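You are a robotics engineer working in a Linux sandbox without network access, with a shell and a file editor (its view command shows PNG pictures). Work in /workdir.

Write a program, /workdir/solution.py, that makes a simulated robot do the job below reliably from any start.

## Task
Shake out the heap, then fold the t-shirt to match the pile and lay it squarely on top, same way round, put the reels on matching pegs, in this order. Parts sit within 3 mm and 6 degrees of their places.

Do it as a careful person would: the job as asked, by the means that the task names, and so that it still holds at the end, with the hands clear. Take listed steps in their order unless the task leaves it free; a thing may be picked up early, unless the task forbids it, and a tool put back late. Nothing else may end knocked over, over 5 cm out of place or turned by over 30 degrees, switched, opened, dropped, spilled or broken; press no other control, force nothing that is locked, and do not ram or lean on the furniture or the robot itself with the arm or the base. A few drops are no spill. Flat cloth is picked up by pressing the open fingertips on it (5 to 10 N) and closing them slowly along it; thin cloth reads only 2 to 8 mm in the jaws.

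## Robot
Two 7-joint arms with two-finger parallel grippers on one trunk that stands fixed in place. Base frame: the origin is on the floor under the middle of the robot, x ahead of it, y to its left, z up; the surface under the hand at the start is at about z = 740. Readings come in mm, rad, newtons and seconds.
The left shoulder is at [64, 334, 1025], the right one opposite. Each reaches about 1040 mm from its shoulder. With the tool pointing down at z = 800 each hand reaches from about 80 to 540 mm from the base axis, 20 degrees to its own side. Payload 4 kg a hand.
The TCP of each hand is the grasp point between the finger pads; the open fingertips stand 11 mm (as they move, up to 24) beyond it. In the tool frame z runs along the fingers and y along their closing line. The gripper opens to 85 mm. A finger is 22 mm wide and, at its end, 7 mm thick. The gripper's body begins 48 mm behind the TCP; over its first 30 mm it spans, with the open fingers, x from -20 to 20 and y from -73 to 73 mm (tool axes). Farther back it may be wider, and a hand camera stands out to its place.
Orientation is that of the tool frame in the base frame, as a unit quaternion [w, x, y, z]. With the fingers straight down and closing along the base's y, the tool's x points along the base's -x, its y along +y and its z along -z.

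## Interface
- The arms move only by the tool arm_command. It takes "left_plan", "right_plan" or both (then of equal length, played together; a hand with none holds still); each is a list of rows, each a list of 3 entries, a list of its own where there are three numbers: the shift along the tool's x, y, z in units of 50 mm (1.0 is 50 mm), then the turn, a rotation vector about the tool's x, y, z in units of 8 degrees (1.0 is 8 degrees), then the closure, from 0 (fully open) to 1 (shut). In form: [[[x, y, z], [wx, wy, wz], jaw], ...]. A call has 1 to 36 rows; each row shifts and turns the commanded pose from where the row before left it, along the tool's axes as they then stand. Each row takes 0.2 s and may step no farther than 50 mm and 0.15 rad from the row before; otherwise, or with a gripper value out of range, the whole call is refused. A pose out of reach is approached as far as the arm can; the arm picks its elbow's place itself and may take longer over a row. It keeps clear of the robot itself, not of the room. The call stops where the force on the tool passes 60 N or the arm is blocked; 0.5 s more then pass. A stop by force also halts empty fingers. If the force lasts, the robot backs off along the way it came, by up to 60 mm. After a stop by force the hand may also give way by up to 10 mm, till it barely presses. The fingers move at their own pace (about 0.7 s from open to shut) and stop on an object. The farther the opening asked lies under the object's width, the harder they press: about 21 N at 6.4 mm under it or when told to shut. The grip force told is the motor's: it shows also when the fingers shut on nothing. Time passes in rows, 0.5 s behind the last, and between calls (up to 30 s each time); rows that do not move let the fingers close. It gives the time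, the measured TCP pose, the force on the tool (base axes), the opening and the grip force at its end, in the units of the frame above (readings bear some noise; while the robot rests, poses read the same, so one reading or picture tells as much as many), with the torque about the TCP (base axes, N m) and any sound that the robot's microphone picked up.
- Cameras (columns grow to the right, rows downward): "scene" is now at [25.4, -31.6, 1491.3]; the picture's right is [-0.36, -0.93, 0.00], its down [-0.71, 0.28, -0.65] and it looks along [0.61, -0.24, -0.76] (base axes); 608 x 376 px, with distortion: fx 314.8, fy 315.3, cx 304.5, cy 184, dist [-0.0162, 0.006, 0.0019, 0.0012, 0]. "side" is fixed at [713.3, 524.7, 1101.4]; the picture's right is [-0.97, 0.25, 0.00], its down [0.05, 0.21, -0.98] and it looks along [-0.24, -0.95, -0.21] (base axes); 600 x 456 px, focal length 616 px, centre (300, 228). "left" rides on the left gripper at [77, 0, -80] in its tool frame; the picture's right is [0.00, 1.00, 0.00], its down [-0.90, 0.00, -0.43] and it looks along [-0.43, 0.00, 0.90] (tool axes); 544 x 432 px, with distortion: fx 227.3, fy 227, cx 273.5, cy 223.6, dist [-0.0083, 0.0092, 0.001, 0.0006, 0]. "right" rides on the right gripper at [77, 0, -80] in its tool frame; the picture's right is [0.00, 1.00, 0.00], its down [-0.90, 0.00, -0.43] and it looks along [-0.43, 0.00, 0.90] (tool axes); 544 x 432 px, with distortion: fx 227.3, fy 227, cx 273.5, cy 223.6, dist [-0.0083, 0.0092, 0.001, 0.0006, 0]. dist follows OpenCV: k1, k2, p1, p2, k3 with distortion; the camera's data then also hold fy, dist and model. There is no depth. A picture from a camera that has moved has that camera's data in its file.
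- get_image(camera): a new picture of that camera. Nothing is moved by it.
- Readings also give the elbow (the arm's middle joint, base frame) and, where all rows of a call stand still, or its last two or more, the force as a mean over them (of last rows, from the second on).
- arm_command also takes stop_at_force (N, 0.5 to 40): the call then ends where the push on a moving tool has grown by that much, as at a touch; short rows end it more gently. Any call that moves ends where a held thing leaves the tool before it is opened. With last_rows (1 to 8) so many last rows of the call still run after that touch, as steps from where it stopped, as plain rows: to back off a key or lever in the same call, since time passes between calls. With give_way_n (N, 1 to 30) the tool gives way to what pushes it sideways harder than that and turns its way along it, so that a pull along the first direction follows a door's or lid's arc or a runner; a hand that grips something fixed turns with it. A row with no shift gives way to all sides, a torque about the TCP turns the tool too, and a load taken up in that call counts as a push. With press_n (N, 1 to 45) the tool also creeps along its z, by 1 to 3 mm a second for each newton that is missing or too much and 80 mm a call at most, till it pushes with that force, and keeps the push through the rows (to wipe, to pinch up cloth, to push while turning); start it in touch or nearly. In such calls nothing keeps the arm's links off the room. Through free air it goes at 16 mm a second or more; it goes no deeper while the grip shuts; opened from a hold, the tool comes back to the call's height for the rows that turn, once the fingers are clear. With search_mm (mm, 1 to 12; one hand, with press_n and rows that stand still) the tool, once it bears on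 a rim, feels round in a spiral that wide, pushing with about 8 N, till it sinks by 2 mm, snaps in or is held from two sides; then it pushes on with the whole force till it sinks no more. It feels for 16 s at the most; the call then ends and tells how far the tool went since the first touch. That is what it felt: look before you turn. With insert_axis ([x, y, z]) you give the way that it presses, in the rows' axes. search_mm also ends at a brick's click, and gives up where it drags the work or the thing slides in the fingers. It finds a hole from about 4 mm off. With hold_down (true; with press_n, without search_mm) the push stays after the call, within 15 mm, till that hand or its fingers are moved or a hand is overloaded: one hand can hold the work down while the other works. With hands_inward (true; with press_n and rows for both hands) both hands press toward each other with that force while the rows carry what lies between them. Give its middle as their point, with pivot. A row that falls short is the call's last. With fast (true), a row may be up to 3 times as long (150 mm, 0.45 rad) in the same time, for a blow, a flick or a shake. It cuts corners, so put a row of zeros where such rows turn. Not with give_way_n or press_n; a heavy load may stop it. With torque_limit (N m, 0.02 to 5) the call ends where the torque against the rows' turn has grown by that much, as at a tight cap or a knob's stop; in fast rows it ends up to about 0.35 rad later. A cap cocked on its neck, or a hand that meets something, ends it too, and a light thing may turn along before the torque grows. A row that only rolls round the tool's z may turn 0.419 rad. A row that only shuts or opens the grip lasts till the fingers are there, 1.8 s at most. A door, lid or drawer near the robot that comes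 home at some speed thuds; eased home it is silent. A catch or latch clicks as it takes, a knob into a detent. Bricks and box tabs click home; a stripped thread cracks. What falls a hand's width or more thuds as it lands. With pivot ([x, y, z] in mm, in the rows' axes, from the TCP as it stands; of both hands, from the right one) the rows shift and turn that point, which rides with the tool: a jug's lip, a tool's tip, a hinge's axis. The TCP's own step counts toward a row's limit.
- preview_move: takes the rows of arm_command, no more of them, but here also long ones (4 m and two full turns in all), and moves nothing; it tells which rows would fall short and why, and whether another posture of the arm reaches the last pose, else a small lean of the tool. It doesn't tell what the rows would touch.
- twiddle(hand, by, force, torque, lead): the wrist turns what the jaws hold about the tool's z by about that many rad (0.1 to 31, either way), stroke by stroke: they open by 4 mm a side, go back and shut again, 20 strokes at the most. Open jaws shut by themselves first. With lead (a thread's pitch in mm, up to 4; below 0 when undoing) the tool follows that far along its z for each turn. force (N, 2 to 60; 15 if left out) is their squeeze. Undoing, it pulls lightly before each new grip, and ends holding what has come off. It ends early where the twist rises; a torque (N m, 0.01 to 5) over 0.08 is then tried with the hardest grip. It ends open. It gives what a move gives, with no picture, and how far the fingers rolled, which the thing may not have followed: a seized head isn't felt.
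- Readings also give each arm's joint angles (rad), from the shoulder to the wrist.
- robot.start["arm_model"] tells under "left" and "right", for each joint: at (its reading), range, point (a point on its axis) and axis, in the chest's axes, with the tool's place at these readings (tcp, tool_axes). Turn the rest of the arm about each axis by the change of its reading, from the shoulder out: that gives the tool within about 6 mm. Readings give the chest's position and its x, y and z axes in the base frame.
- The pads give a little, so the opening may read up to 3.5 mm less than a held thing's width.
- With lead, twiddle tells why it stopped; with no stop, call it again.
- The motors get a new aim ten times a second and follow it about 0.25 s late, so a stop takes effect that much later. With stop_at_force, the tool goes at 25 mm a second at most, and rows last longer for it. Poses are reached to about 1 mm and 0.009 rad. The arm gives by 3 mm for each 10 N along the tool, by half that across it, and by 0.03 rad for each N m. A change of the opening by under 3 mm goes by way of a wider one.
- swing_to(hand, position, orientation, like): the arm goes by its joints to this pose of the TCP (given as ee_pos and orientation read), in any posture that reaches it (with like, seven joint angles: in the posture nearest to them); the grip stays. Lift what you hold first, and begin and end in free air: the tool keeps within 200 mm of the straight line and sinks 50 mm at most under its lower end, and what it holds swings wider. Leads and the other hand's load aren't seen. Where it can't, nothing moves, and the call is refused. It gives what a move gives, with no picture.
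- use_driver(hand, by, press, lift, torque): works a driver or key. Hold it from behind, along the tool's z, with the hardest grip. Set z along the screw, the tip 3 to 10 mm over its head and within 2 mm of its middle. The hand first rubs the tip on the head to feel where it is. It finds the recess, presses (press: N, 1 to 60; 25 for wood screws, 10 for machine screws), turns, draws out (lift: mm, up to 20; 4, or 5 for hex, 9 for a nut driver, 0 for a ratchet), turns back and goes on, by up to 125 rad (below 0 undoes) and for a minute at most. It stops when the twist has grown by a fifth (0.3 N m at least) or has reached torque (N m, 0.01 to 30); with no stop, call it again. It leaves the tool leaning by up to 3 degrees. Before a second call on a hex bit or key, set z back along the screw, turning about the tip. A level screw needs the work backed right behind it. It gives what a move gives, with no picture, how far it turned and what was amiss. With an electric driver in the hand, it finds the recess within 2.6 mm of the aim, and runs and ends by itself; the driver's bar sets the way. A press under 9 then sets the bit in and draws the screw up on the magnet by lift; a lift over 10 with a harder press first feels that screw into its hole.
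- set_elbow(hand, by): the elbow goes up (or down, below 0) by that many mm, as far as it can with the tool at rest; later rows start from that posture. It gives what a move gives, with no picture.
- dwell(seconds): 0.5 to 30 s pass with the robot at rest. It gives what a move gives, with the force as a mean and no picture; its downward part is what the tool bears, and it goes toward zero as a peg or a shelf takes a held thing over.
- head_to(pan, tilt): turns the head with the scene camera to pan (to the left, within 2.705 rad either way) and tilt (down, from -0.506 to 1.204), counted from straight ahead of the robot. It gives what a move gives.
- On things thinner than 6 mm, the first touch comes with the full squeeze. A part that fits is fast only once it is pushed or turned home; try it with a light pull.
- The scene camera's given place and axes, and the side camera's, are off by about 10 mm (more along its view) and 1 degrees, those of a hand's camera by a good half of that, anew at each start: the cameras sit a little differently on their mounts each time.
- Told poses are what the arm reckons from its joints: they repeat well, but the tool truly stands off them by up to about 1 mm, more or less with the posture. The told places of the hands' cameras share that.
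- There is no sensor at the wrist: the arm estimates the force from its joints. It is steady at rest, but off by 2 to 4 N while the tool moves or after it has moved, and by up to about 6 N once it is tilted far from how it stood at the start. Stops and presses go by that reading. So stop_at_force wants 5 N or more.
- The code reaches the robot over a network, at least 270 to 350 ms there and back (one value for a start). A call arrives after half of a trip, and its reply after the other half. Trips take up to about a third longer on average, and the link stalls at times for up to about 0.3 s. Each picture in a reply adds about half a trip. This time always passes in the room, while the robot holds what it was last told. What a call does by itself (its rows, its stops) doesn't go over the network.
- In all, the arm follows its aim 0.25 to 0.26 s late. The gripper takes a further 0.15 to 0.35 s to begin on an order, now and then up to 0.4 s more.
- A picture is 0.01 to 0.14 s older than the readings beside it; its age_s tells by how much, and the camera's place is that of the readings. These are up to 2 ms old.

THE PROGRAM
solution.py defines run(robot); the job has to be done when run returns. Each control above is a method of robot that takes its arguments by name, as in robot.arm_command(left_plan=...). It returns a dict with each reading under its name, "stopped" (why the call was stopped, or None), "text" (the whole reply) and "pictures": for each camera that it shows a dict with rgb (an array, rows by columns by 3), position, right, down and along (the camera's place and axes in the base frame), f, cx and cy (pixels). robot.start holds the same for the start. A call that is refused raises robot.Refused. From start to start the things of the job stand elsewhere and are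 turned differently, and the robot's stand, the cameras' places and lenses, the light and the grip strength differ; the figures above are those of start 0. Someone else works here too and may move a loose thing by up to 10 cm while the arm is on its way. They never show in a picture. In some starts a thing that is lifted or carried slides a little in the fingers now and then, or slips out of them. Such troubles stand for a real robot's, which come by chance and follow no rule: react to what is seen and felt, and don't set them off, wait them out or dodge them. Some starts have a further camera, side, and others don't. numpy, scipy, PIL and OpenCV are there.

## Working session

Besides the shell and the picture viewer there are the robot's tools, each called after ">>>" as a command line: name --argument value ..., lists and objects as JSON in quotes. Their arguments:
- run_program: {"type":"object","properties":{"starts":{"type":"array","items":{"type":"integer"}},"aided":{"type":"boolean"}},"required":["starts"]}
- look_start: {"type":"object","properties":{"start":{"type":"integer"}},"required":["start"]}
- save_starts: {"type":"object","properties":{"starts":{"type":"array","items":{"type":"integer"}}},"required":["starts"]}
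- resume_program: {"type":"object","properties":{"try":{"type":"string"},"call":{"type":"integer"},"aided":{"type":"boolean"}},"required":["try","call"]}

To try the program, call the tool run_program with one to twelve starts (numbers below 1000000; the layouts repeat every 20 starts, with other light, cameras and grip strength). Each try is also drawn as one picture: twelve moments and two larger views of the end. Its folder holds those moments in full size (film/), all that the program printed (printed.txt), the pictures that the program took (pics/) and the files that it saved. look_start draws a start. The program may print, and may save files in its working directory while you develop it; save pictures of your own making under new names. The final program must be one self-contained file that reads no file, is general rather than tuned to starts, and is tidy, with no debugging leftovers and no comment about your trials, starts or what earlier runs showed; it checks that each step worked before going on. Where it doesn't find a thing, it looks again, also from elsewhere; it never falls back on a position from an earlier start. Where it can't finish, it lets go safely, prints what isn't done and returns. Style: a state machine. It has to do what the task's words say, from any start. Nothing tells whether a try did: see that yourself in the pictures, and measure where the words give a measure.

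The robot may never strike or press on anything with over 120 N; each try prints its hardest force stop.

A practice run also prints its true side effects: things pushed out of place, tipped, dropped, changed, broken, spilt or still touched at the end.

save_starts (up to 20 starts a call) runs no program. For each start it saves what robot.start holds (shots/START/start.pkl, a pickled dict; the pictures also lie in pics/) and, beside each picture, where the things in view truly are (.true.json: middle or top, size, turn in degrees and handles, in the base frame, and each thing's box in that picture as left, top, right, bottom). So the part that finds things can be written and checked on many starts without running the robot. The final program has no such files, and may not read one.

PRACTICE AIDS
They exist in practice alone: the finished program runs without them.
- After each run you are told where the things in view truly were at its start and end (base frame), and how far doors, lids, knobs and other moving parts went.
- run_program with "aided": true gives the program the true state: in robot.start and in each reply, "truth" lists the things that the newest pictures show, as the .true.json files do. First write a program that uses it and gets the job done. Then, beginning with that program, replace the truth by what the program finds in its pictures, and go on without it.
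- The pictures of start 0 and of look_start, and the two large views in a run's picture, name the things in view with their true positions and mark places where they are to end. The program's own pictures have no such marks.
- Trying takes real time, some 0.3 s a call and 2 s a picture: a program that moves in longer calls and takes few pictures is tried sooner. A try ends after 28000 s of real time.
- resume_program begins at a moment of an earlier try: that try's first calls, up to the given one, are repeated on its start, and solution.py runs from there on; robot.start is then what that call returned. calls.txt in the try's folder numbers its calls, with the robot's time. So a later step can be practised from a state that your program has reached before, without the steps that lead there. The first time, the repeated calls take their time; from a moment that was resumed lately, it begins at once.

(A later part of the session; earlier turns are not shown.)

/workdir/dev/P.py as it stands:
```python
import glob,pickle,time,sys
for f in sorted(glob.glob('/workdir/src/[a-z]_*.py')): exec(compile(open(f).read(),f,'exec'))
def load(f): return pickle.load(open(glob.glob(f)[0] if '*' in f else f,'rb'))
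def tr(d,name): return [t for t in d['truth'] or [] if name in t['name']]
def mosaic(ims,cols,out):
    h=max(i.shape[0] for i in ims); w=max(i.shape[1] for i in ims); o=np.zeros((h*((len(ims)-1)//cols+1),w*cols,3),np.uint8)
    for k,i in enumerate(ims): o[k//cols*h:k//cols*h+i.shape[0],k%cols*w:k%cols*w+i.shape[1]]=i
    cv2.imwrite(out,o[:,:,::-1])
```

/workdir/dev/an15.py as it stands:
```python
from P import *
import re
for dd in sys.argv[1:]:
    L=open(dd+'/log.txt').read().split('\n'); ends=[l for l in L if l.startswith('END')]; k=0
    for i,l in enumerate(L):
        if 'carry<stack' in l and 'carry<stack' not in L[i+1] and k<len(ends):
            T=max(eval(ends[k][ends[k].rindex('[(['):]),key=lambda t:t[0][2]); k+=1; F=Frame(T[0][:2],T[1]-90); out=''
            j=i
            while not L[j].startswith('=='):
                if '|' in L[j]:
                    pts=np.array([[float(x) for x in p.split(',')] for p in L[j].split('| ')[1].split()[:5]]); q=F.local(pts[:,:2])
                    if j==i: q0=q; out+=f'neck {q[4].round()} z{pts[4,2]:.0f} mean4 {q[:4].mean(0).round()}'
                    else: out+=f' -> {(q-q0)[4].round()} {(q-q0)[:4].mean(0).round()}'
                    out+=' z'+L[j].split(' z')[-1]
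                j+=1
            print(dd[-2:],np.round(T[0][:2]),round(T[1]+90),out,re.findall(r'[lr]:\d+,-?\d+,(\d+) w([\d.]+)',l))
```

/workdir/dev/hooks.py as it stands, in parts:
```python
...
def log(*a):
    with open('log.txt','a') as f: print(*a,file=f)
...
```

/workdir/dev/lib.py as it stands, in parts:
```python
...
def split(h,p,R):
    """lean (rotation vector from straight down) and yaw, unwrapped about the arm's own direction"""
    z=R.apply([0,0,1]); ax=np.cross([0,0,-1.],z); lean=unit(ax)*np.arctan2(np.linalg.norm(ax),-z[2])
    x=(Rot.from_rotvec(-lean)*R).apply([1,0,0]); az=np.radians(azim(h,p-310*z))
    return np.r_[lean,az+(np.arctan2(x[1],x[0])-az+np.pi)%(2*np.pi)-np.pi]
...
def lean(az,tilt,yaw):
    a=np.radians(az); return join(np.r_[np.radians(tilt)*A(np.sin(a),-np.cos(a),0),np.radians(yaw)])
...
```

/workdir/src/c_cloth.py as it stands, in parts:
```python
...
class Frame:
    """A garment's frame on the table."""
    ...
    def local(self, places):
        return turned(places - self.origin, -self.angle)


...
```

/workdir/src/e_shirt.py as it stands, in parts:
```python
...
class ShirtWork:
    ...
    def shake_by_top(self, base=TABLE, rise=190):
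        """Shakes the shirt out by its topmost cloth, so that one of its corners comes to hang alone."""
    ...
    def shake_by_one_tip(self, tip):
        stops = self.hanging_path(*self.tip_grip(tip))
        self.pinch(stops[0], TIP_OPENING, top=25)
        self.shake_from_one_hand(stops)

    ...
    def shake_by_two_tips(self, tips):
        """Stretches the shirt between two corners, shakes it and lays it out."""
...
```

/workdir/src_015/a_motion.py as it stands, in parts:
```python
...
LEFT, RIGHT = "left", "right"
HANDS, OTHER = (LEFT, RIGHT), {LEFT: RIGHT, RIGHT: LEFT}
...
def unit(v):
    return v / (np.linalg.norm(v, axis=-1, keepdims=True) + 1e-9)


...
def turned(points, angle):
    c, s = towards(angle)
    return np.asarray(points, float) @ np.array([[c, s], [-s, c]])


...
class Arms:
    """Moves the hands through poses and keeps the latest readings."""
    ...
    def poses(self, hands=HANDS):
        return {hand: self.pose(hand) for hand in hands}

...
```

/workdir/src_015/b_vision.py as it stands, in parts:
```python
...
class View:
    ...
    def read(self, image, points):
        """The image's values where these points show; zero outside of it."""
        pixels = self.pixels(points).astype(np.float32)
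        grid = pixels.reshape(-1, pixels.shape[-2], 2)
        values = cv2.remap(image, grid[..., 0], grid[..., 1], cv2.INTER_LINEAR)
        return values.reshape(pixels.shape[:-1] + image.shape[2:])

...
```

>>> run_program --starts '[80,84,86,87,90,83,81,85,88,91,92,94]' --aided true

```text
start 80: the program ran to its end; ended at 652 s after 243 calls; force stops 0; side effects: none; picture: runs/016_start80/film.png
truly, at the start (base frame, mm): mended teal t-shirt middle [557.0, -112.0, 773.0], its own corners (two of the hem, then the upper outer ends) [[459.0, -138.0, 742.0], [550.0, -150.0, 742.0], [630.0, -179.0, 743.0], [516.0, -44.0, 744.0]], the middle of its top edge [659.0, -78.0, 749.0], 22% lying open; blue darning wool reel middle [502.0, -425.0, 758.0], turned -102.0 degrees; green darning wool reel middle [568.0, -550.0, 758.0], turned -92.0 degrees; orange darning wool reel middle [568.0, -418.0, 758.0], turned -93.0 degrees; purple darning wool reel middle [633.0, -549.0, 758.0], turned -72.0 degrees; red darning wool reel middle [646.0, -410.0, 758.0], turned -92.0 degrees; yellow darning wool reel middle [625.0, -487.0, 758.0], turned -106.0 degrees; folded teal t-shirt middle [426.0, 275.0, 770.0], turned -67.0 degrees; folded teal t-shirt middle [428.0, 285.0, 750.0], turned -70.0 degrees
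truly, at the end (base frame, mm): mended teal t-shirt middle [416.0, 270.0, 792.0], its own corners (two of the hem, then the upper outer ends) [[463.0, 357.0, 788.0], [513.0, 222.0, 789.0], [460.0, 279.0, 797.0], [433.0, 268.0, 803.0]], the middle of its top edge [510.0, 323.0, 782.0], 32% lying open; blue darning wool reel middle [821.0, -424.0, 770.0], turned -97.0 degrees; green darning wool reel middle [770.0, -476.0, 770.0], turned -88.0 degrees; orange darning wool reel middle [718.0, -476.0, 770.0], turned -98.0 degrees; purple darning wool reel middle [822.0, -476.0, 770.0], turned -74.0 degrees; red darning wool reel middle [718.0, -423.0, 770.0], turned -93.0 degrees; yellow darning wool reel middle [770.0, -424.0, 770.0], turned -107.0 degrees; black pressure disc middle [485.0, 565.0, 747.0], turned -90.0 degrees; green punch barrel middle [515.0, 670.0, 810.0], turned -90.0 degrees; orange grip ring middle [568.0, 562.0, 750.0], turned -90.0 degrees; folded teal t-shirt middle [426.0, 274.0, 770.0], turned -67.0 degrees; folded teal t-shirt middle [428.0, 285.0, 750.0], turned -70.0 degrees; dark green screw cap middle [620.0, 630.0, 762.0], turned -90.0 degrees; clear guard tube middle [485.0, 775.0, 757.0], turned -90.0 degrees

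start 84: the program ran to its end; ended at 830 s after 296 calls; force stops 0; side effects: none; picture: runs/016_start84/film.png
truly, at the start (base frame, mm): mended teal t-shirt middle [557.0, -112.0, 773.0], its own corners (two of the hem, then the upper outer ends) [[459.0, -138.0, 742.0], [550.0, -150.0, 742.0], [630.0, -179.0, 743.0], [516.0, -44.0, 744.0]], the middle of its top edge [659.0, -78.0, 749.0], 22% lying open; blue darning wool reel middle [435.0, -399.0, 758.0], turned -110.0 degrees; green darning wool reel middle [540.0, -551.0, 758.0], turned -61.0 degrees; orange darning wool reel middle [542.0, -403.0, 758.0], turned -71.0 degrees; purple darning wool reel middle [634.0, -544.0, 758.0], turned -111.0 degrees; red darning wool reel middle [630.0, -415.0, 758.0], turned -103.0 degrees; yellow darning wool reel middle [587.0, -481.0, 758.0], turned -77.0 degrees
truly, at the end (base frame, mm): mended teal t-shirt middle [450.0, -45.0, 755.0], its own corners (two of the hem, then the upper outer ends) [[475.0, -194.0, 751.0], [616.0, -120.0, 744.0], [460.0, -141.0, 747.0], [263.0, -47.0, 745.0]], the middle of its top edge [337.0, -16.0, 742.0], 41% lying open; blue darning wool reel middle [435.0, -399.0, 758.0], turned -110.0 degrees; green darning wool reel middle [540.0, -551.0, 758.0], turned -61.0 degrees; orange darning wool reel middle [542.0, -403.0, 758.0], turned -71.0 degrees; purple darning wool reel middle [634.0, -544.0, 758.0], turned -111.0 degrees; red darning wool reel middle [630.0, -415.0, 758.0], turned -103.0 degrees; yellow darning wool reel middle [587.0, -481.0, 758.0], turned -77.0 degrees; black pressure disc middle [485.0, 565.0, 747.0], turned -90.0 degrees; green punch barrel middle [515.0, 670.0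, 810.0], turned -90.0 degrees; orange grip ring middle [568.0, 562.0, 750.0], turned -90.0 degrees; folded teal t-shirt middle [436.0, 281.0, 770.0], turned -88.0 degrees; folded teal t-shirt middle [442.0, 286.0, 750.0], turned -91.0 degrees; dark green screw cap middle [620.0, 630.0, 762.0], turned -90.0 degrees; clear guard tube middle [485.0, 775.0, 757.0], turned -90.0 degrees
Not done: shaking out the heap, folding the t-shirt, laying it squarely on the pile, putting the reels on their pegs

start 86: the program ran to its end; ended at 1236 s after 458 calls; force stops 0; side effects: none; picture: runs/016_start86/film.png
truly, at the start (base frame, mm): mended teal t-shirt middle [563.0, -127.0, 773.0], its own corners (two of the hem, then the upper outer ends) [[661.0, -102.0, 742.0], [570.0, -90.0, 742.0], [490.0, -60.0, 743.0], [604.0, -196.0, 744.0]], the middle of its top edge [461.0, -161.0, 749.0], 22% lying open; blue darning wool reel middle [441.0, -404.0, 758.0], turned -66.0 degrees; green darning wool reel middle [575.0, -545.0, 758.0], turned -113.0 degrees; orange darning wool reel middle [502.0, -404.0, 758.0], turned -103.0 degrees; purple darning wool reel middle [482.0, -475.0, 758.0], turned -124.0 degrees; red darning wool reel middle [588.0, -407.0, 758.0], turned -84.0 degrees; yellow darning wool reel middle [643.0, -520.0, 758.0], turned -84.0 degrees; folded teal t-shirt middle [423.0, 274.0, 770.0], turned -71.0 degrees; folded teal t-shirt middle [426.0, 284.0, 750.0], turned -74.0 degrees
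truly, at the end (base frame, mm): mended teal t-shirt middle [403.0, 267.0, 794.0], its own corners (two of the hem, then the upper outer ends) [[468.0, 353.0, 783.0], [503.0, 255.0, 792.0], [455.0, 224.0, 799.0], [413.0, 319.0, 794.0]], the middle of its top edge [495.0, 305.0, 782.0], 27% lying open; blue darning wool reel middle [822.0, -423.0, 770.0], turned -54.0 degrees; green darning wool reel middle [770.0, -476.0, 770.0], turned -113.0 degrees; orange darning wool reel middle [718.0, -476.0, 770.0], turned -106.0 degrees; purple darning wool reel middle [823.0, -476.0, 770.0], turned -126.0 degrees; red darning wool reel middle [718.0, -424.0, 770.0], turned -63.0 degrees; yellow darning wool reel middle [770.0, -424.0, 770.0], turned -84.0 degrees; black pressure disc middle [485.0, 565.0, 747.0], turned -90.0 degrees; green punch barrel middle [515.0, 670.0, 810.0], turned -90.0 degrees; orange grip ring middle [568.0, 562.0, 750.0], turned -90.0 degrees; folded teal t-shirt middle [423.0, 274.0, 770.0], turned -71.0 degrees; folded teal t-shirt middle [426.0, 284.0, 750.0], turned -74.0 degrees; dark green screw cap middle [620.0, 630.0, 762.0], turned -90.0 degrees
Setback: the reel is not where it was
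Not done: laying it squarely on the pile

start 87: the program ran to its end; ended at 995 s after 377 calls; force stops 0; side effects: none; picture: runs/016_start87/film.png
truly, at the start (base frame, mm): mended teal t-shirt middle [563.0, -128.0, 773.0], its own corners (two of the hem, then the upper outer ends) [[661.0, -102.0, 742.0], [570.0, -90.0, 742.0], [490.0, -61.0, 743.0], [604.0, -196.0, 744.0]], the middle of its top edge [461.0, -162.0, 749.0], 22% lying open; blue darning wool reel middle [495.0, -405.0, 758.0], turned -85.0 degrees; green darning wool reel middle [541.0, -533.0, 758.0], turned -97.0 degrees; orange darning wool reel middle [570.0, -417.0, 758.0], turned -95.0 degrees; purple darning wool reel middle [666.0, -541.0, 758.0], turned -105.0 degrees; red darning wool reel middle [649.0, -428.0, 758.0], turned -93.0 degrees; yellow darning wool reel middle [601.0, -513.0, 758.0], turned -112.0 degrees; folded teal t-shirt middle [441.0, 268.0, 770.0], turned -120.0 degrees; folded teal t-shirt middle [443.0, 272.0, 750.0], turned -122.0 degrees
truly, at the end (base frame, mm): mended teal t-shirt middle [430.0, 272.0, 794.0], its own corners (two of the hem, then the upper outer ends) [[527.0, 267.0, 792.0], [455.0, 168.0, 788.0], [444.0, 197.0, 793.0], [463.0, 285.0, 789.0]], the middle of its top edge [526.0, 230.0, 782.0], 29% lying open; blue darning wool reel middle [822.0, -424.0, 770.0], turned -85.0 degrees; green darning wool reel middle [770.0, -475.0, 770.0], turned -94.0 degrees; orange darning wool reel middle [718.0, -476.0, 770.0], turned -98.0 degrees; purple darning wool reel middle [821.0, -476.0, 770.0], turned -106.0 degrees; red darning wool reel middle [718.0, -425.0, 770.0], turned -92.0 degrees; yellow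 darning wool reel middle [770.0, -424.0, 770.0], turned -111.0 degrees; black pressure disc middle [485.0, 565.0, 747.0], turned -90.0 degrees; green punch barrel middle [515.0, 670.0, 810.0], turned -90.0 degrees; orange grip ring middle [568.0, 562.0, 750.0], turned -90.0 degrees; folded teal t-shirt middle [441.0, 268.0, 770.0], turned -120.0 degrees; folded teal t-shirt middle [443.0, 272.0, 750.0], turned -122.0 degrees; dark green screw cap middle [620.0, 630.0, 762.0], turned -90.0 degrees; clear guard tube middle [485.0, 775.0, 757.0], turned -90.0 degrees

start 90: the program ran to its end; ended at 1141 s after 426 calls; force stops 0; side effects: none; picture: runs/016_start90/film.png
truly, at the start (base frame, mm): mended teal t-shirt middle [557.0, -112.0, 773.0], its own corners (two of the hem, then the upper outer ends) [[459.0, -138.0, 742.0], [550.0, -150.0, 742.0], [630.0, -179.0, 743.0], [516.0, -44.0, 744.0]], the middle of its top edge [659.0, -78.0, 749.0], 22% lying open; blue darning wool reel middle [502.0, -425.0, 758.0], turned -65.0 degrees; green darning wool reel middle [510.0, -515.0, 758.0], turned -91.0 degrees; orange darning wool reel middle [583.0, -423.0, 758.0], turned -100.0 degrees; purple darning wool reel middle [613.0, -542.0, 758.0], turned -89.0 degrees; red darning wool reel middle [636.0, -418.0, 758.0], turned -90.0 degrees; yellow darning wool reel middle [608.0, -488.0, 758.0], turned -84.0 degrees
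truly, at the end (base frame, mm): mended teal t-shirt middle [435.0, 282.0, 795.0], its own corners (two of the hem, then the upper outer ends) [[503.0, 341.0, 787.0], [517.0, 226.0, 789.0], [458.0, 247.0, 794.0], [467.0, 321.0, 791.0]], the middle of its top edge [541.0, 277.0, 781.0], 28% lying open; blue darning wool reel middle [822.0, -424.0, 770.0], turned -61.0 degrees; green darning wool reel middle [770.0, -475.0, 770.0], turned -92.0 degrees; orange darning wool reel middle [718.0, -475.0, 770.0], turned -102.0 degrees; purple darning wool reel middle [822.0, -476.0, 770.0], turned -77.0 degrees; red darning wool reel middle [718.0, -424.0, 770.0], turned -91.0 degrees; yellow darning wool reel middle [770.0, -424.0, 770.0], turned -87.0 degrees; black pressure disc middle [485.0, 565.0, 747.0], turned -90.0 degrees; green punch barrel middle [515.0, 670.0, 810.0], turned -90.0 degrees; orange grip ring middle [568.0, 562.0, 750.0], turned -90.0 degrees; folded teal t-shirt middle [441.0, 283.0, 770.0], turned -85.0 degrees; folded teal t-shirt middle [447.0, 290.0, 750.0], turned -88.0 degrees; dark green screw cap middle [620.0, 630.0, 762.0], turned -90.0 degrees; clear guard tube middle [485.0, 775.0, 757.0], turned -90.0 degrees

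start 83: the program ran to its end; ended at 867 s after 299 calls; force stops 0; side effects: none; picture: runs/016_start83/film.png
truly, at the start (base frame, mm): mended teal t-shirt middle [557.0, -112.0, 773.0], its own corners (two of the hem, then the upper outer ends) [[459.0, -138.0, 742.0], [550.0, -150.0, 742.0], [630.0, -179.0, 743.0], [516.0, -44.0, 744.0]], the middle of its top edge [659.0, -78.0, 749.0], 22% lying open; blue darning wool reel middle [470.0, -415.0, 758.0], turned -122.0 degrees; green darning wool reel middle [522.0, -476.0, 758.0], turned -91.0 degrees; orange darning wool reel middle [540.0, -415.0, 758.0], turned -123.0 degrees; purple darning wool reel middle [663.0, -536.0, 758.0], turned -98.0 degrees; red darning wool reel middle [620.0, -413.0, 758.0], turned -96.0 degrees; yellow darning wool reel middle [736.0, -554.0, 758.0], turned -70.0 degrees; folded teal t-shirt middle [496.0, 261.0, 770.0], turned -97.0 degrees; folded teal t-shirt middle [501.0, 265.0, 750.0], turned -100.0 degrees
truly, at the end (base frame, mm): mended teal t-shirt middle [399.0, -105.0, 746.0], its own corners (two of the hem, then the upper outer ends) [[568.0, 27.0, 742.0], [574.0, -245.0, 751.0], [330.0, -321.0, 751.0], [340.0, 118.0, 750.0]], the middle of its top edge [409.0, -103.0, 746.0], 70% lying open; blue darning wool reel middle [470.0, -415.0, 758.0], turned -122.0 degrees; green darning wool reel middle [522.0, -476.0, 758.0], turned -91.0 degrees; orange darning wool reel middle [540.0, -415.0, 758.0], turned -123.0 degrees; purple darning wool reel middle [663.0, -536.0, 758.0], turned -98.0 degrees; red darning wool reel middle [620.0, -413.0, 758.0], turned -96.0 degrees; yellow darning wool reel middle [736.0, -554.0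, 758.0], turned -70.0 degrees; black pressure disc middle [485.0, 565.0, 747.0], turned -90.0 degrees; green punch barrel middle [515.0, 670.0, 810.0], turned -90.0 degrees; orange grip ring middle [568.0, 562.0, 750.0], turned -90.0 degrees; folded teal t-shirt middle [496.0, 261.0, 770.0], turned -97.0 degrees; folded teal t-shirt middle [501.0, 265.0, 750.0], turned -100.0 degrees; dark green screw cap middle [620.0, 630.0, 762.0], turned -90.0 degrees; clear guard tube middle [485.0, 775.0, 757.0], turned -90.0 degrees
Not done: shaking out the heap, folding the t-shirt, laying it squarely on the pile, putting the reels on their pegs

start 81: the program ran to its end; ended at 1123 s after 418 calls; force stops 0; side effects: none; picture: runs/016_start81/film.png
truly, at the start (base frame, mm): mended teal t-shirt middle [563.0, -128.0, 773.0], its own corners (two of the hem, then the upper outer ends) [[661.0, -102.0, 742.0], [570.0, -90.0, 742.0], [490.0, -61.0, 743.0], [604.0, -196.0, 744.0]], the middle of its top edge [461.0, -162.0, 749.0], 22% lying open; blue darning wool reel middle [424.0, -401.0, 758.0], turned -63.0 degrees; green darning wool reel middle [495.0, -528.0, 758.0], turned -101.0 degrees; orange darning wool reel middle [495.0, -420.0, 758.0], turned -69.0 degrees; purple darning wool reel middle [686.0, -569.0, 758.0], turned -106.0 degrees; red darning wool reel middle [559.0, -434.0, 758.0], turned -112.0 degrees; yellow darning wool reel middle [638.0, -421.0, 758.0], turned -108.0 degrees
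truly, at the end (base frame, mm): mended teal t-shirt middle [424.0, 272.0, 795.0], its own corners (two of the hem, then the upper outer ends) [[497.0, 336.0, 787.0], [500.0, 240.0, 786.0], [452.0, 238.0, 794.0], [463.0, 292.0, 788.0]], the middle of its top edge [528.0, 279.0, 782.0], 28% lying open; blue darning wool reel middle [822.0, -424.0, 770.0], turned -38.0 degrees; green darning wool reel middle [770.0, -477.0, 770.0], turned -98.0 degrees; orange darning wool reel middle [718.0, -475.0, 770.0], turned -69.0 degrees; purple darning wool reel middle [822.0, -476.0, 770.0], turned -106.0 degrees; red darning wool reel middle [718.0, -424.0, 770.0], turned -109.0 degrees; yellow darning wool reel middle [769.0, -424.0, 770.0], turned -106.0 degrees; black pressure disc middle [485.0, 565.0, 747.0], turned -90.0 degrees; green punch barrel middle [515.0, 670.0, 810.0], turned -90.0 degrees; orange grip ring middle [568.0, 562.0, 750.0], turned -90.0 degrees; folded teal t-shirt middle [437.0, 274.0, 770.0], turned -86.0 degrees; folded teal t-shirt middle [443.0, 280.0, 750.0], turned -89.0 degrees; dark green screw cap middle [620.0, 630.0, 762.0], turned -90.0 degrees

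start 85: the program ran to its end; ended at 673 s after 259 calls; force stops 0; side effects: none; picture: runs/016_start85/film.png
truly, at the start (base frame, mm): mended teal t-shirt middle [563.0, -127.0, 773.0], its own corners (two of the hem, then the upper outer ends) [[661.0, -102.0, 742.0], [570.0, -90.0, 742.0], [490.0, -60.0, 743.0], [604.0, -196.0, 744.0]], the middle of its top edge [461.0, -161.0, 749.0], 22% lying open; blue darning wool reel middle [465.0, -398.0, 758.0], turned -69.0 degrees; green darning wool reel middle [581.0, -541.0, 758.0], turned -63.0 degrees; orange darning wool reel middle [586.0, -429.0, 758.0], turned -92.0 degrees; purple darning wool reel middle [683.0, -566.0, 758.0], turned -113.0 degrees; red darning wool reel middle [641.0, -407.0, 758.0], turned -80.0 degrees; yellow darning wool reel middle [532.0, -435.0, 758.0], turned -101.0 degrees
truly, at the end (base frame, mm): mended teal t-shirt middle [635.0, 300.0, 794.0], its own corners (two of the hem, then the upper outer ends) [[663.0, 394.0, 786.0], [733.0, 294.0, 785.0], [682.0, 316.0, 789.0], [631.0, 359.0, 790.0]], the middle of its top edge [716.0, 362.0, 782.0], 28% lying open; blue darning wool reel middle [822.0, -424.0, 770.0], turned -64.0 degrees; green darning wool reel middle [770.0, -476.0, 770.0], turned -62.0 degrees; orange darning wool reel middle [718.0, -476.0, 770.0], turned -97.0 degrees; purple darning wool reel middle [822.0, -476.0, 770.0], turned -112.0 degrees; red darning wool reel middle [719.0, -424.0, 770.0], turned -80.0 degrees; yellow darning wool reel middle [770.0, -424.0, 770.0], turned -106.0 degrees; black pressure disc middle [485.0, 565.0, 747.0], turned -90.0 degrees; green punch barrel middle [515.0, 670.0, 810.0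], turned -90.0 degrees; orange grip ring middle [568.0, 562.0, 750.0], turned -90.0 degrees; dark green screw cap middle [620.0, 630.0, 762.0], turned -90.0 degrees; folded teal t-shirt middle [644.0, 299.0, 770.0], turned -61.0 degrees; folded teal t-shirt middle [645.0, 307.0, 750.0], turned -64.0 degrees; clear guard tube middle [485.0, 775.0, 757.0], turned -90.0 degrees

start 88: the program ran to its end; ended at 663 s after 246 calls; force stops 0; side effects: none; picture: runs/016_start88/film.png
truly, at the start (base frame, mm): mended teal t-shirt middle [563.0, -128.0, 773.0], its own corners (two of the hem, then the upper outer ends) [[661.0, -102.0, 742.0], [570.0, -90.0, 742.0], [490.0, -61.0, 743.0], [604.0, -196.0, 744.0]], the middle of its top edge [461.0, -162.0, 749.0], 22% lying open; blue darning wool reel middle [460.0, -423.0, 758.0], turned -73.0 degrees; green darning wool reel middle [516.0, -399.0, 758.0], turned -95.0 degrees; orange darning wool reel middle [578.0, -407.0, 758.0], turned -92.0 degrees; purple darning wool reel middle [564.0, -532.0, 758.0], turned -123.0 degrees; red darning wool reel middle [639.0, -405.0, 758.0], turned -104.0 degrees; yellow darning wool reel middle [760.0, -544.0, 758.0], turned -85.0 degrees
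truly, at the end (base frame, mm): mended teal t-shirt middle [659.0, 373.0, 795.0], its own corners (two of the hem, then the upper outer ends) [[765.0, 425.0, 788.0], [713.0, 309.0, 795.0], [687.0, 326.0, 800.0], [689.0, 434.0, 795.0]], the middle of its top edge [758.0, 348.0, 782.0], 29% lying open; blue darning wool reel middle [822.0, -424.0, 770.0], turned -76.0 degrees; green darning wool reel middle [771.0, -476.0, 770.0], turned -97.0 degrees; orange darning wool reel middle [718.0, -477.0, 770.0], turned -96.0 degrees; purple darning wool reel middle [822.0, -476.0, 770.0], turned -122.0 degrees; red darning wool reel middle [718.0, -424.0, 770.0], turned -105.0 degrees; yellow darning wool reel middle [769.0, -424.0, 770.0], turned -87.0 degrees; black pressure disc middle [485.0, 565.0, 747.0], turned -90.0 degrees; green punch barrel middle [515.0, 670.0, 810.0], turned -90.0 degrees; orange grip ring middle [568.0, 562.0, 750.0], turned -90.0 degrees; dark green screw cap middle [620.0, 630.0, 762.0], turned -90.0 degrees; folded teal t-shirt middle [667.0, 368.0, 770.0], turned -105.0 degrees; folded teal t-shirt middle [671.0, 371.0, 750.0], turned -107.0 degrees; clear guard tube middle [485.0, 775.0, 757.0], turned -90.0 degrees; yellow topped needle middle [582.0, 775.0, 787.0], turned 0.0 degrees

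start 91: the program ran to its end; ended at 862 s after 302 calls; force stops 0; side effects: none; picture: runs/016_start91/film.png
truly, at the start (base frame, mm): mended teal t-shirt middle [557.0, -112.0, 773.0], its own corners (two of the hem, then the upper outer ends) [[459.0, -138.0, 742.0], [550.0, -150.0, 742.0], [630.0, -179.0, 743.0], [516.0, -44.0, 744.0]], the middle of its top edge [659.0, -78.0, 749.0], 22% lying open; blue darning wool reel middle [440.0, -406.0, 758.0], turned -105.0 degrees; green darning wool reel middle [510.0, -530.0, 758.0], turned -108.0 degrees; orange darning wool reel middle [536.0, -396.0, 758.0], turned -101.0 degrees; purple darning wool reel middle [562.0, -472.0, 758.0], turned -85.0 degrees; red darning wool reel middle [645.0, -401.0, 758.0], turned -103.0 degrees; yellow darning wool reel middle [657.0, -530.0, 758.0], turned -98.0 degrees
truly, at the end (base frame, mm): mended teal t-shirt middle [483.0, -49.0, 745.0], its own corners (two of the hem, then the upper outer ends) [[347.0, 113.0, 758.0], [611.0, 114.0, 759.0], [681.0, -123.0, 741.0], [268.0, -145.0, 751.0]], the middle of its top edge [479.0, -223.0, 742.0], 89% lying open; blue darning wool reel middle [440.0, -406.0, 758.0], turned -105.0 degrees; green darning wool reel middle [510.0, -530.0, 758.0], turned -108.0 degrees; orange darning wool reel middle [536.0, -396.0, 758.0], turned -101.0 degrees; purple darning wool reel middle [562.0, -472.0, 758.0], turned -85.0 degrees; red darning wool reel middle [645.0, -401.0, 758.0], turned -103.0 degrees; yellow darning wool reel middle [657.0, -530.0, 758.0], turned -98.0 degrees; black pressure disc middle [485.0, 565.0, 747.0], turned -90.0 degrees; green punch barrel middle [515.0, 670.0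, 810.0], turned -90.0 degrees; folded teal t-shirt middle [556.0, 329.0, 770.0], turned -110.0 degrees; orange grip ring middle [568.0, 562.0, 750.0], turned -90.0 degrees; folded teal t-shirt middle [559.0, 332.0, 750.0], turned -112.0 degrees; dark green screw cap middle [620.0, 630.0, 762.0], turned -90.0 degrees; clear guard tube middle [485.0, 775.0, 757.0], turned -90.0 degrees
Not done: shaking out the heap, folding the t-shirt, laying it squarely on the pile, putting the reels on their pegs

start 92: the program ran to its end; ended at 576 s after 205 calls; force stops 0; side effects: none; picture: runs/016_start92/film.png
truly, at the start (base frame, mm): mended teal t-shirt middle [557.0, -112.0, 773.0], its own corners (two of the hem, then the upper outer ends) [[459.0, -138.0, 742.0], [550.0, -150.0, 742.0], [630.0, -179.0, 743.0], [516.0, -44.0, 744.0]], the middle of its top edge [659.0, -78.0, 749.0], 22% lying open; blue darning wool reel middle [500.0, -414.0, 758.0], turned -110.0 degrees; green darning wool reel middle [633.0, -567.0, 758.0], turned -72.0 degrees; orange darning wool reel middle [562.0, -413.0, 758.0], turned -104.0 degrees; purple darning wool reel middle [574.0, -509.0, 758.0], turned -103.0 degrees; red darning wool reel middle [638.0, -426.0, 758.0], turned -87.0 degrees; yellow darning wool reel middle [748.0, -552.0, 758.0], turned -72.0 degrees
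truly, at the end (base frame, mm): mended teal t-shirt middle [489.0, -46.0, 752.0], its own corners (two of the hem, then the upper outer ends) [[287.0, 80.0, 753.0], [458.0, 7.0, 741.0], [606.0, -117.0, 741.0], [479.0, -61.0, 741.0]], the middle of its top edge [567.0, -170.0, 743.0], 45% lying open; blue darning wool reel middle [500.0, -414.0, 758.0], turned -110.0 degrees; green darning wool reel middle [633.0, -567.0, 758.0], turned -72.0 degrees; orange darning wool reel middle [562.0, -413.0, 758.0], turned -104.0 degrees; purple darning wool reel middle [574.0, -509.0, 758.0], turned -103.0 degrees; red darning wool reel middle [638.0, -426.0, 758.0], turned -87.0 degrees; yellow darning wool reel middle [748.0, -552.0, 758.0], turned -72.0 degrees; black pressure disc middle [485.0, 565.0, 747.0], turned -90.0 degrees; green punch barrel middle [515.0, 670.0, 810.0], turned -90.0 degrees; orange grip ring middle [568.0, 562.0, 750.0], turned -90.0 degrees; dark green screw cap middle [620.0, 630.0, 762.0], turned -90.0 degrees; folded teal t-shirt middle [663.0, 351.0, 770.0], turned -87.0 degrees; folded teal t-shirt middle [668.0, 357.0, 750.0], turned -90.0 degrees; clear guard tube middle [485.0, 775.0, 757.0], turned -90.0 degrees
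Not done: shaking out the heap, folding the t-shirt, laying it squarely on the pile, putting the reels on their pegs

start 94: the program ran to its end; ended at 855 s after 302 calls; force stops 0; side effects: none; picture: runs/016_start94/film.png
truly, at the start (base frame, mm): mended teal t-shirt middle [557.0, -112.0, 773.0], its own corners (two of the hem, then the upper outer ends) [[459.0, -138.0, 742.0], [550.0, -150.0, 742.0], [630.0, -179.0, 743.0], [516.0, -44.0, 744.0]], the middle of its top edge [659.0, -78.0, 749.0], 22% lying open; blue darning wool reel middle [429.0, -405.0, 758.0], turned -115.0 degrees; green darning wool reel middle [630.0, -565.0, 758.0], turned -70.0 degrees; orange darning wool reel middle [563.0, -419.0, 758.0], turned -99.0 degrees; purple darning wool reel middle [697.0, -553.0, 758.0], turned -124.0 degrees; red darning wool reel middle [633.0, -428.0, 758.0], turned -97.0 degrees; yellow darning wool reel middle [608.0, -481.0, 758.0], turned -88.0 degrees
truly, at the end (base frame, mm): mended teal t-shirt middle [428.0, -32.0, 756.0], its own corners (two of the hem, then the upper outer ends) [[534.0, -193.0, 751.0], [588.0, -143.0, 756.0], [504.0, 47.0, 747.0], [395.0, 1.0, 751.0]], the middle of its top edge [312.0, 87.0, 742.0], 40% lying open; blue darning wool reel middle [429.0, -405.0, 758.0], turned -115.0 degrees; green darning wool reel middle [630.0, -565.0, 758.0], turned -70.0 degrees; orange darning wool reel middle [563.0, -419.0, 758.0], turned -99.0 degrees; purple darning wool reel middle [697.0, -553.0, 758.0], turned -124.0 degrees; red darning wool reel middle [633.0, -428.0, 758.0], turned -97.0 degrees; yellow darning wool reel middle [608.0, -481.0, 758.0], turned -88.0 degrees;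 black pressure disc middle [485.0, 565.0, 747.0], turned -90.0 degrees; green punch barrel middle [515.0, 670.0, 810.0], turned -90.0 degrees; folded teal t-shirt middle [571.0, 341.0, 770.0], turned -65.0 degrees; orange grip ring middle [568.0, 562.0, 750.0], turned -90.0 degrees; folded teal t-shirt middle [573.0, 350.0, 750.0], turned -68.0 degrees; dark green screw cap middle [620.0, 630.0, 762.0], turned -90.0 degrees; clear guard tube middle [485.0, 775.0, 757.0], turned -90.0 degrees
Not done: shaking out the heap, folding the t-shirt, laying it squarely on the pile, putting the reels on their pegs
```

```bash
cd /workdir; cat > dev/seq.sh <<'EOF'
for d in /workdir/runs/$1*; do echo "${d#*start}: $(grep -E '^==|^->|SETBACK' $d/log.txt | grep -vE 'pick|put|find_reels|find_pegs|check_pegs|measure_packet|find_pile_again' | sed -E 's/==shake_by_top.*/TOP/; s/==shake_by_one_tip.*/one/; s/==shake_by_two_tips.*/two/; s/==hang_by_hem//; s/-> hang_by_hem True/HEM/; s/-> hang_by_hem False/flip/; s/==fold_side/fs/; s/==pat_sleeves//; s/==fold_across/FA/; s/==check_stack//; s/-> check_stack//; s/np\.//g; s/float64\(([0-9]\...)[0-9]*\)/\1/' | tr '\n' ' ' | tr -s ' ')"; done
EOF
bash dev/seq.sh 016; cd dev; python3 an15.py ../runs/016*; python3 ov2.py /tmp/a.png 5 ../runs/016* | cut -c1-150
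```

```text
80: TOP one two flip HEM fs fs FA ==stack (True, 0.70) 
81: TOP one two two HEM fs fs FA ==stack (True, 0.95) TOP one two one two two HEM fs fs FA ==stack (True, 0.99) 
83: TOP one two two one two flip HEM fs fs FA ==stack (True, 1.24) TOP one two one two two 
84: TOP one two two HEM fs fs FA ==stack (True, 0.91) TOP one two one two two one TOP one 
85: TOP one two one two HEM fs fs FA ==stack (True, 0.78) 
86: TOP one two two HEM fs fs FA ==stack (True, 1.07) TOP one two HEM one two one two HEM fs fs FA ==stack (True, 1.32) SETBACK the reel is not where it was 
87: TOP one two HEM fs fs FA ==stack (True, 1.02) TOP one two two HEM fs fs FA ==stack (True, 0.89) 
88: TOP one two two HEM fs fs FA ==stack (True, 0.72) 
90: TOP one two flip HEM fs fs FA ==stack (True, 0.87) TOP one two one two two HEM fs fs FA ==stack (True, 0.86) 
91: TOP one two one two two HEM fs fs FA ==stack (True, 0.83) TOP one two one two two flip 
92: TOP one two two two one one TOP one two flip HEM one 
94: TOP one one one two two flip HEM two HEM fs fs FA ==stack (True, 0.95) TOP one two one 
80 [426. 274.] 23 neck [-96. -14.] z782 mean4 [-41.   9.] z828 -> [1. 2.] [-0.  1.] z829 -> [-1.  1.] [-0.  0.] z815 [('832', '6.8'), ('814', '6.5')]
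81 [437. 274.] 4 neck [-85.  12.] z782 mean4 [-32.   2.] z832 -> [-1.  2.] [-0.  1.] z828 -> [-1.  1.] [-0.  1.] z819 [('834', '6.0'), ('823', '6.4')]
81 [437. 274.] 4 neck [-90.   2.] z782 mean4 [-41.   1.] z833 -> [-1. -1.] [-1.  0.] z828 -> [-1. -1.] [-1. -0.] z819 [('832', '6.8'), ('825', '6.8')]
83 [496. 261.] -7 neck [-75. -45.] z785 mean4 [-33. -23.] z831 -> [-2. -1.] [-1. -1.] z828 -> [-2. -1.] [-1. -1.] z819 [('827', '6.8'), ('822', '6.5')]
84 [436. 281.] 2 neck [-83. -19.] z782 mean4 [-44.  -3.] z833 -> [-2. -1.] [-1. -0.] z833 -> [0. 2.] [-0.  0.] z818 [('834', '6.8'), ('826', '6.8')]
85 [644. 299.] 29 neck [-92. -21.] z782 mean4 [-49. -21.] z832 -> [-2.  1.] [-0.  0.] z828 -> [-2.  1.] [-0.  0.] z817 [('829', '6.5'), ('815', '6.5')]
86 [423. 274.] 19 neck [-85. -20.] z782 mean4 [-30.  16.] z831 -> [-3.  2.] [-1.  1.] z838 -> [-3.  2.] [-1.  0.] z819 [('836', '7.3'), ('818', '6.4')]
86 [423. 274.] 19 neck [-74.  -7.] z783 mean4 [-38.  -1.] z834 -> [-4.  1.] [-2.  1.] z837 -> [-4.  1.] [-1.  0.] z819 [('835', '7.3'), ('819', '6.7')]
87 [441. 268.] -30 neck [-95. -11.] z782 mean4 [-33.  14.] z827 -> [0. 1.] [-0.  0.] z824 -> [1. 0.] [-0.  0.] z816 [('822', '6.8'), ('828', '6.8')]
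87 [441. 268.] -30 neck [-92. -10.] z782 mean4 [-46.  18.] z825 -> [-0.  1.] [-1.  0.] z826 -> [-0.  1.] [-0.  0.] z815 [('826', '6.8'), ('826', '5.9')]
88 [667. 368.] -15 neck [-92.  -5.] z782 mean4 [-43. -17.] z822 -> [-1. -0.] [-1. -0.] z821 -> [-1.  1.] [-1. -0.] z817 [('828', '6.0'), ('814', '7.1')]
90 [441. 283.] 5 neck [-95.   6.] z782 mean4 [-30.   6.] z835 -> [0. 0.] [-0.  0.] z828 -> [0. 0.] [-0.  0.] z818 [('833', '6.8'), ('830', '6.8')]
90 [441. 283.] 5 neck [-98.  13.] z782 mean4 [-45.   2.] z831 -> [-1.  2.] [-0.  0.] z827 -> [-1.  2.] [-0.  1.] z815 [('834', '7.2'), ('824', '7.2')]
91 [556. 329.] -20 neck [-97. -28.] z781 mean4 [-53.   9.] z829 -> [-2.  2.] [-1.  0.] z825 -> [-2.  2.] [-0. -0.] z817 [('833', '6.8'), ('815', '4.8')]
94 [571. 341.] 25 neck [-87. -14.] z782 mean4 [-43.  14.] z830 -> [0. 0.] [-1. -0.] z827 -> [0. 0.] [-1. -0.] z815 [('828', '6.9'), ('814', '6.3')]
80 22 shift [ 0. -2.] ang 2.1 mis 3.3 over [10. 12.] [13. 15.] print [137.  -8.] | T c [11. -0.] neck [-96. -12.] z782 top 815 size None yaw None
81 21 shift [7. 2.] ang -0.4 mis 4.6 over [-0. -2.] [18.  1.] print [148.  11.] | T c [16.  5.] neck [-86.  13.] z782 top 819 size None yaw None
81 39 shift [ 3. -6.] ang 1.2 mis 4.8 over [2. 9.] [14. -2.] print [141.  11.] | T c [13.  1.] neck [-91.   1.] z782 top 819 size None yaw None
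83 26 shift [10. -9.] ang 7.9 mis 3.8 over [-2. 27.] [21.  5.] print [143.   5.] | T c [19. -7.] neck [-77. -47.] z784 top 819 size None yaw None
84 22 shift [ 8. -7.] ang 0.3 mis 4.4 over [-1.  8.] [18. -4.] print [150.  -4.] | T c [16. -4.] neck [-83. -17.] z782 top 818 size None yaw None
85 25 shift [-1. -6.] ang 5.5 mis 3.5 over [ 8. 14.] [ 5. -1.] print [132.  -1.] | T c [ 7. -5.] neck [-94. -20.] z782 top 817 size None yaw None
86 21 shift [ 4. -3.] ang 7.5 mis 4.6 over [ 5. 12.] [19. 12.] print [143.  -5.] | T c [15. -4.] neck [-88. -18.] z782 top 819 size None yaw None
86 42 shift [11. -2.] ang 9.3 mis 4.7 over [-1. 17.] [22. -3.] print [154.   1.] | T c [21.  0.] neck [-78.  -6.] z782 top 819 size None yaw None
87 21 shift [3. 1.] ang 4.0 mis 4.9 over [8. 3.] [13.  0.] print [137.  -3.] | T c [13. -1.] neck [-94. -11.] z782 top 816 size None yaw None
87 37 shift [3. 5.] ang 4.2 mis 4.3 over [8. 2.] [12. 14.] print [140.  -3.] | T c [12.  2.] neck [-93. -10.] z782 top 815 size None yaw None
88 21 shift [-0. -6.] ang -1.9 mis 3.5 over [ 9. 15.] [6. 7.] print [136.  -1.] | T c [ 9. -3.] neck [-93.  -4.] z782 top 817 size None yaw None
90 25 shift [ 3. -2.] ang -3.7 mis 4.2 over [ 8. 15.] [12. 14.] print [138.   2.] | T c [13.  1.] neck [-95.   6.] z782 top 818 size None yaw None
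90 43 shift [-1. -3.] ang -2.9 mis 4.2 over [8. 1.] [7. 2.] print [133.   5.] | T c [6. 0.] neck [-99.  15.] z781 top 815 size None yaw None
91 25 shift [-4. -1.] ang 5.7 mis 4.0 over [12.  8.] [1. 9.] print [126.  -4.] | T c [ 3. -2.] neck [-99. -26.] z780 top 817 size None yaw None
94 31 shift [ 1. -1.] ang 6.7 mis 3.1 over [ 8. 14.] [6. 2.] print [138.  -2.] | T c [10.  2.] neck [-87. -14.] z782 top 815 size None yaw None
```

View /tmp/a.png

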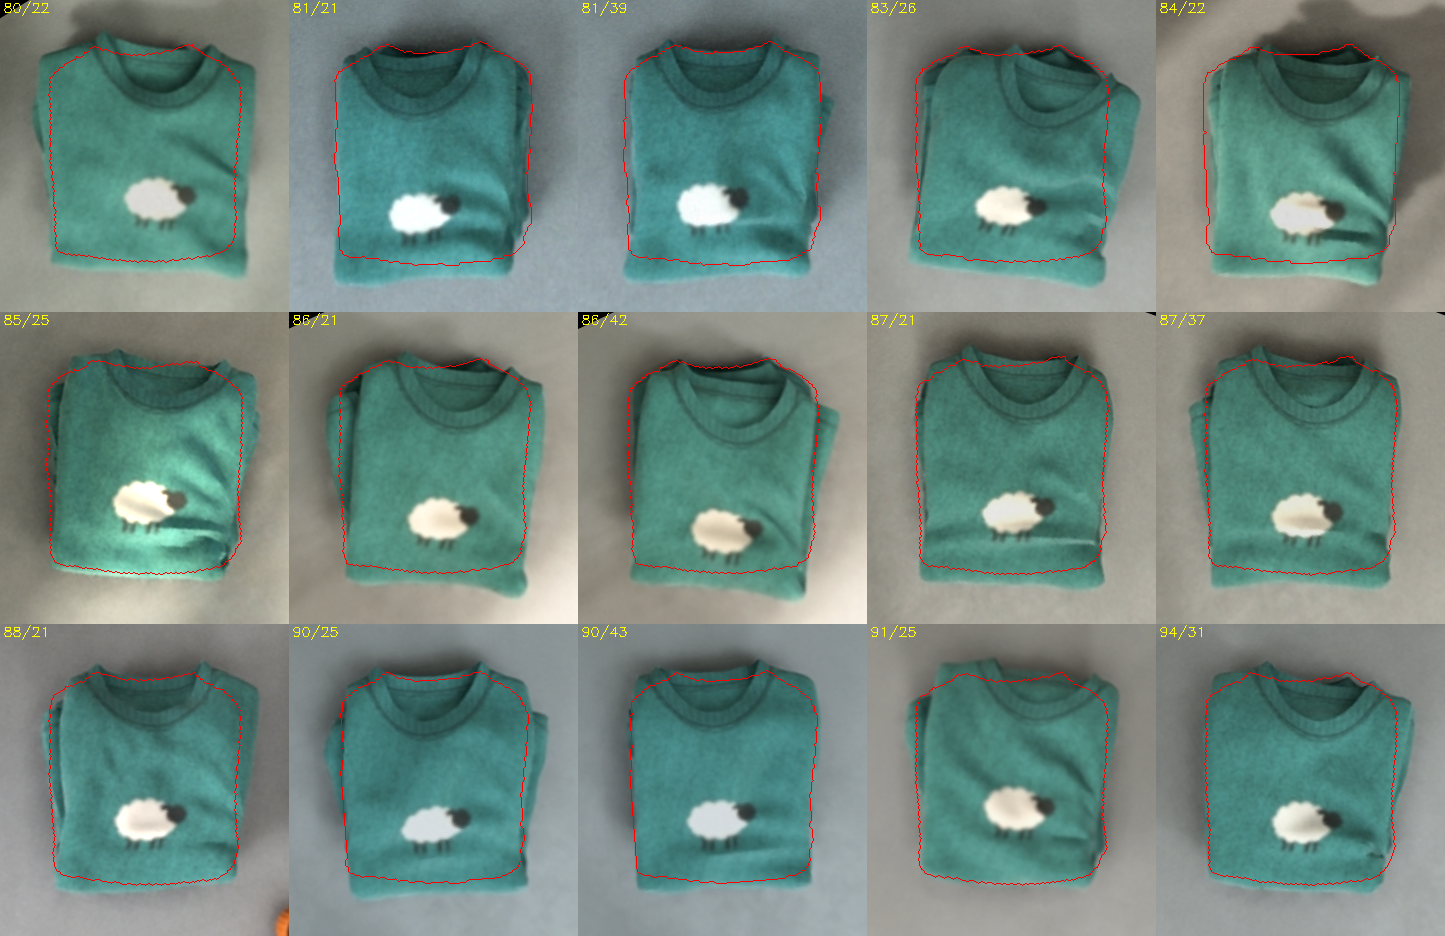

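```bash
cd /workdir/dev; cat > an16.py <<'EOF'
from P import *
import re
for dd in sys.argv[1:]:
    C=load(dd+'/calls.pk'); L=open(dd+'/log.txt').read().split('\n'); ends=[l for l in L if l.startswith('END')]; k=0
    for i,l in enumerate(L):
        if 'carry<stack' in l and 'carry<stack' not in L[i+1] and k<len(ends):
            n=int(l.split()[0][1:]); j=n-1; out=''
            T=max(eval(ends[k][ends[k].rindex('[(['):]),key=lambda t:t[0][2]); k+=1; F=Frame(T[0][:2],T[1]-90)
            neck=F.local(np.array([[float(x) for x in l.split('| ')[1].split()[4].split(',')][:2]]))[0]
            i0=i
            while 'carry<stack' in L[i0]: i0-=1
            n0=int(L[i0].split()[0][1:])
            if j>=len(C): continue
            res=[]
            for c in (C[n0-1],C[j]):
                A=Arms.__new__(Arms); A.readings=c[2]; p=A.poses(); ac=unit(p[LEFT][:2]-p[RIGHT][:2]); res.append([(int(p[h][3:5]@ac),int(p[h][3:5]@turned(ac,-90))) for h in HANDS])
            print(dd[-2:],np.round(T[0][:2]),round(T[1]+90),'neck',neck.round(),'lean(side,fwd) L',res[0][0],'->',res[1][0],'R',res[0][1],'->',res[1][1],'dside',res[1][0][0]-res[0][0][0],res[1][1][0]-res[0][1][0],'call',n0-7)
EOF
python3 an16.py ../runs/015* ../runs/016*
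```

```text
60 [426. 274.] 23 neck [-102.   -1.] lean(side,fwd) L (-23, -15) -> (7, 0) R (0, -15) -> (12, 33) dside 30 12 call 156
60 [426. 274.] 23 neck [-104.    2.] lean(side,fwd) L (-24, -14) -> (8, 0) R (0, -16) -> (12, 33) dside 32 12 call 306
62 [545. 290.] -3 neck [-103.   11.] lean(side,fwd) L (-25, -12) -> (1, 20) R (0, -16) -> (21, 3) dside 26 21 call 147
63 [496. 260.] -7 neck [-92.  -7.] lean(side,fwd) L (-24, -13) -> (-22, 16) R (0, -16) -> (2, 21) dside 2 2 call 207
64 [434. 281.] 1 neck [-104.    5.] lean(side,fwd) L (-23, -15) -> (-6, 1) R (0, -16) -> (20, 2) dside 17 20 call 165
66 [423. 273.] 18 neck [-98. -12.] lean(side,fwd) L (-24, -14) -> (5, -3) R (0, -16) -> (11, 25) dside 29 11 call 143
66 [423. 273.] 18 neck [-99.   6.] lean(side,fwd) L (-23, -14) -> (6, 0) R (0, -16) -> (11, 26) dside 29 11 call 293
67 [441. 268.] -30 neck [-88. -10.] lean(side,fwd) L (-23, -15) -> (-21, 17) R (14, -15) -> (5, 5) dside 2 -9 call 143
69 [556. 352.] 24 neck [-99. -11.] lean(side,fwd) L (-24, -13) -> (-14, 14) R (0, -16) -> (0, 35) dside 10 0 call 128
69 [556. 352.] 24 neck [-107.   -9.] lean(side,fwd) L (-23, -15) -> (-14, 14) R (0, -16) -> (0, 34) dside 9 0 call 324
70 [441. 283.] 5 neck [-97.  -2.] lean(side,fwd) L (-23, -16) -> (-6, 1) R (0, -16) -> (20, 5) dside 17 20 call 150
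73 [523. 342.] 17 neck [-92.  -5.] lean(side,fwd) L (-25, -12) -> (-8, 12) R (0, -16) -> (2, 36) dside 17 2 call 164
76 [660. 331.] 34 neck [-96.  21.] lean(side,fwd) L (-23, -14) -> (-14, 24) R (0, -16) -> (4, 35) dside 9 4 call 161
79 [610. 389.] -7 neck [-96.  -2.] lean(side,fwd) L (-23, -15) -> (-5, 5) R (15, -14) -> (18, 30) dside 18 3 call 244
80 [426. 274.] 23 neck [-96. -14.] lean(side,fwd) L (-12, -17) -> (14, 2) R (1, -14) -> (12, 33) dside 26 11 call 144
81 [437. 274.] 4 neck [-85.  12.] lean(side,fwd) L (-24, -14) -> (-6, 1) R (0, -16) -> (20, 4) dside 18 20 call 143
81 [437. 274.] 4 neck [-90.   2.] lean(side,fwd) L (-23, -14) -> (-6, 1) R (0, -16) -> (20, 4) dside 17 20 call 321
83 [496. 261.] -7 neck [-75. -45.] lean(side,fwd) L (-22, -16) -> (-22, 16) R (0, -16) -> (1, 21) dside 0 1 call 189
84 [436. 281.] 2 neck [-83. -19.] lean(side,fwd) L (-23, -15) -> (-6, 1) R (0, -16) -> (19, 0) dside 17 19 call 145
85 [644. 299.] 29 neck [-92. -21.] lean(side,fwd) L (-23, -15) -> (-14, 14) R (0, -16) -> (0, 35) dside 9 0 call 162
86 [423. 274.] 19 neck [-85. -20.] lean(side,fwd) L (-23, -15) -> (7, -1) R (0, -15) -> (12, 25) dside 30 12 call 143
86 [423. 274.] 19 neck [-74.  -7.] lean(side,fwd) L (-24, -14) -> (6, -3) R (0, -15) -> (11, 25) dside 30 11 call 349
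87 [441. 268.] -30 neck [-95. -11.] lean(side,fwd) L (-23, -15) -> (-18, 30) R (14, -14) -> (6, 2) dside 5 -8 call 130
87 [441. 268.] -30 neck [-92. -10.] lean(side,fwd) L (-22, -16) -> (-21, 18) R (15, -13) -> (4, 4) dside 1 -11 call 280
88 [667. 368.] -15 neck [-92.  -5.] lean(side,fwd) L (-23, -14) -> (-8, 19) R (14, -15) -> (26, 35) dside 15 12 call 143
90 [441. 283.] 5 neck [-95.   6.] lean(side,fwd) L (-14, -14) -> (-6, 0) R (12, -17) -> (19, 5) dside 8 7 call 150
90 [441. 283.] 5 neck [-98.  13.] lean(side,fwd) L (-24, -13) -> (-6, 0) R (0, -16) -> (19, 5) dside 18 19 call 328
91 [556. 329.] -20 neck [-97. -28.] lean(side,fwd) L (-23, -15) -> (-11, 7) R (14, -14) -> (14, 32) dside 12 0 call 175
94 [571. 341.] 25 neck [-87. -14.] lean(side,fwd) L (-23, -16) -> (-13, 14) R (0, -16) -> (0, 35) dside 10 0 call 222
```

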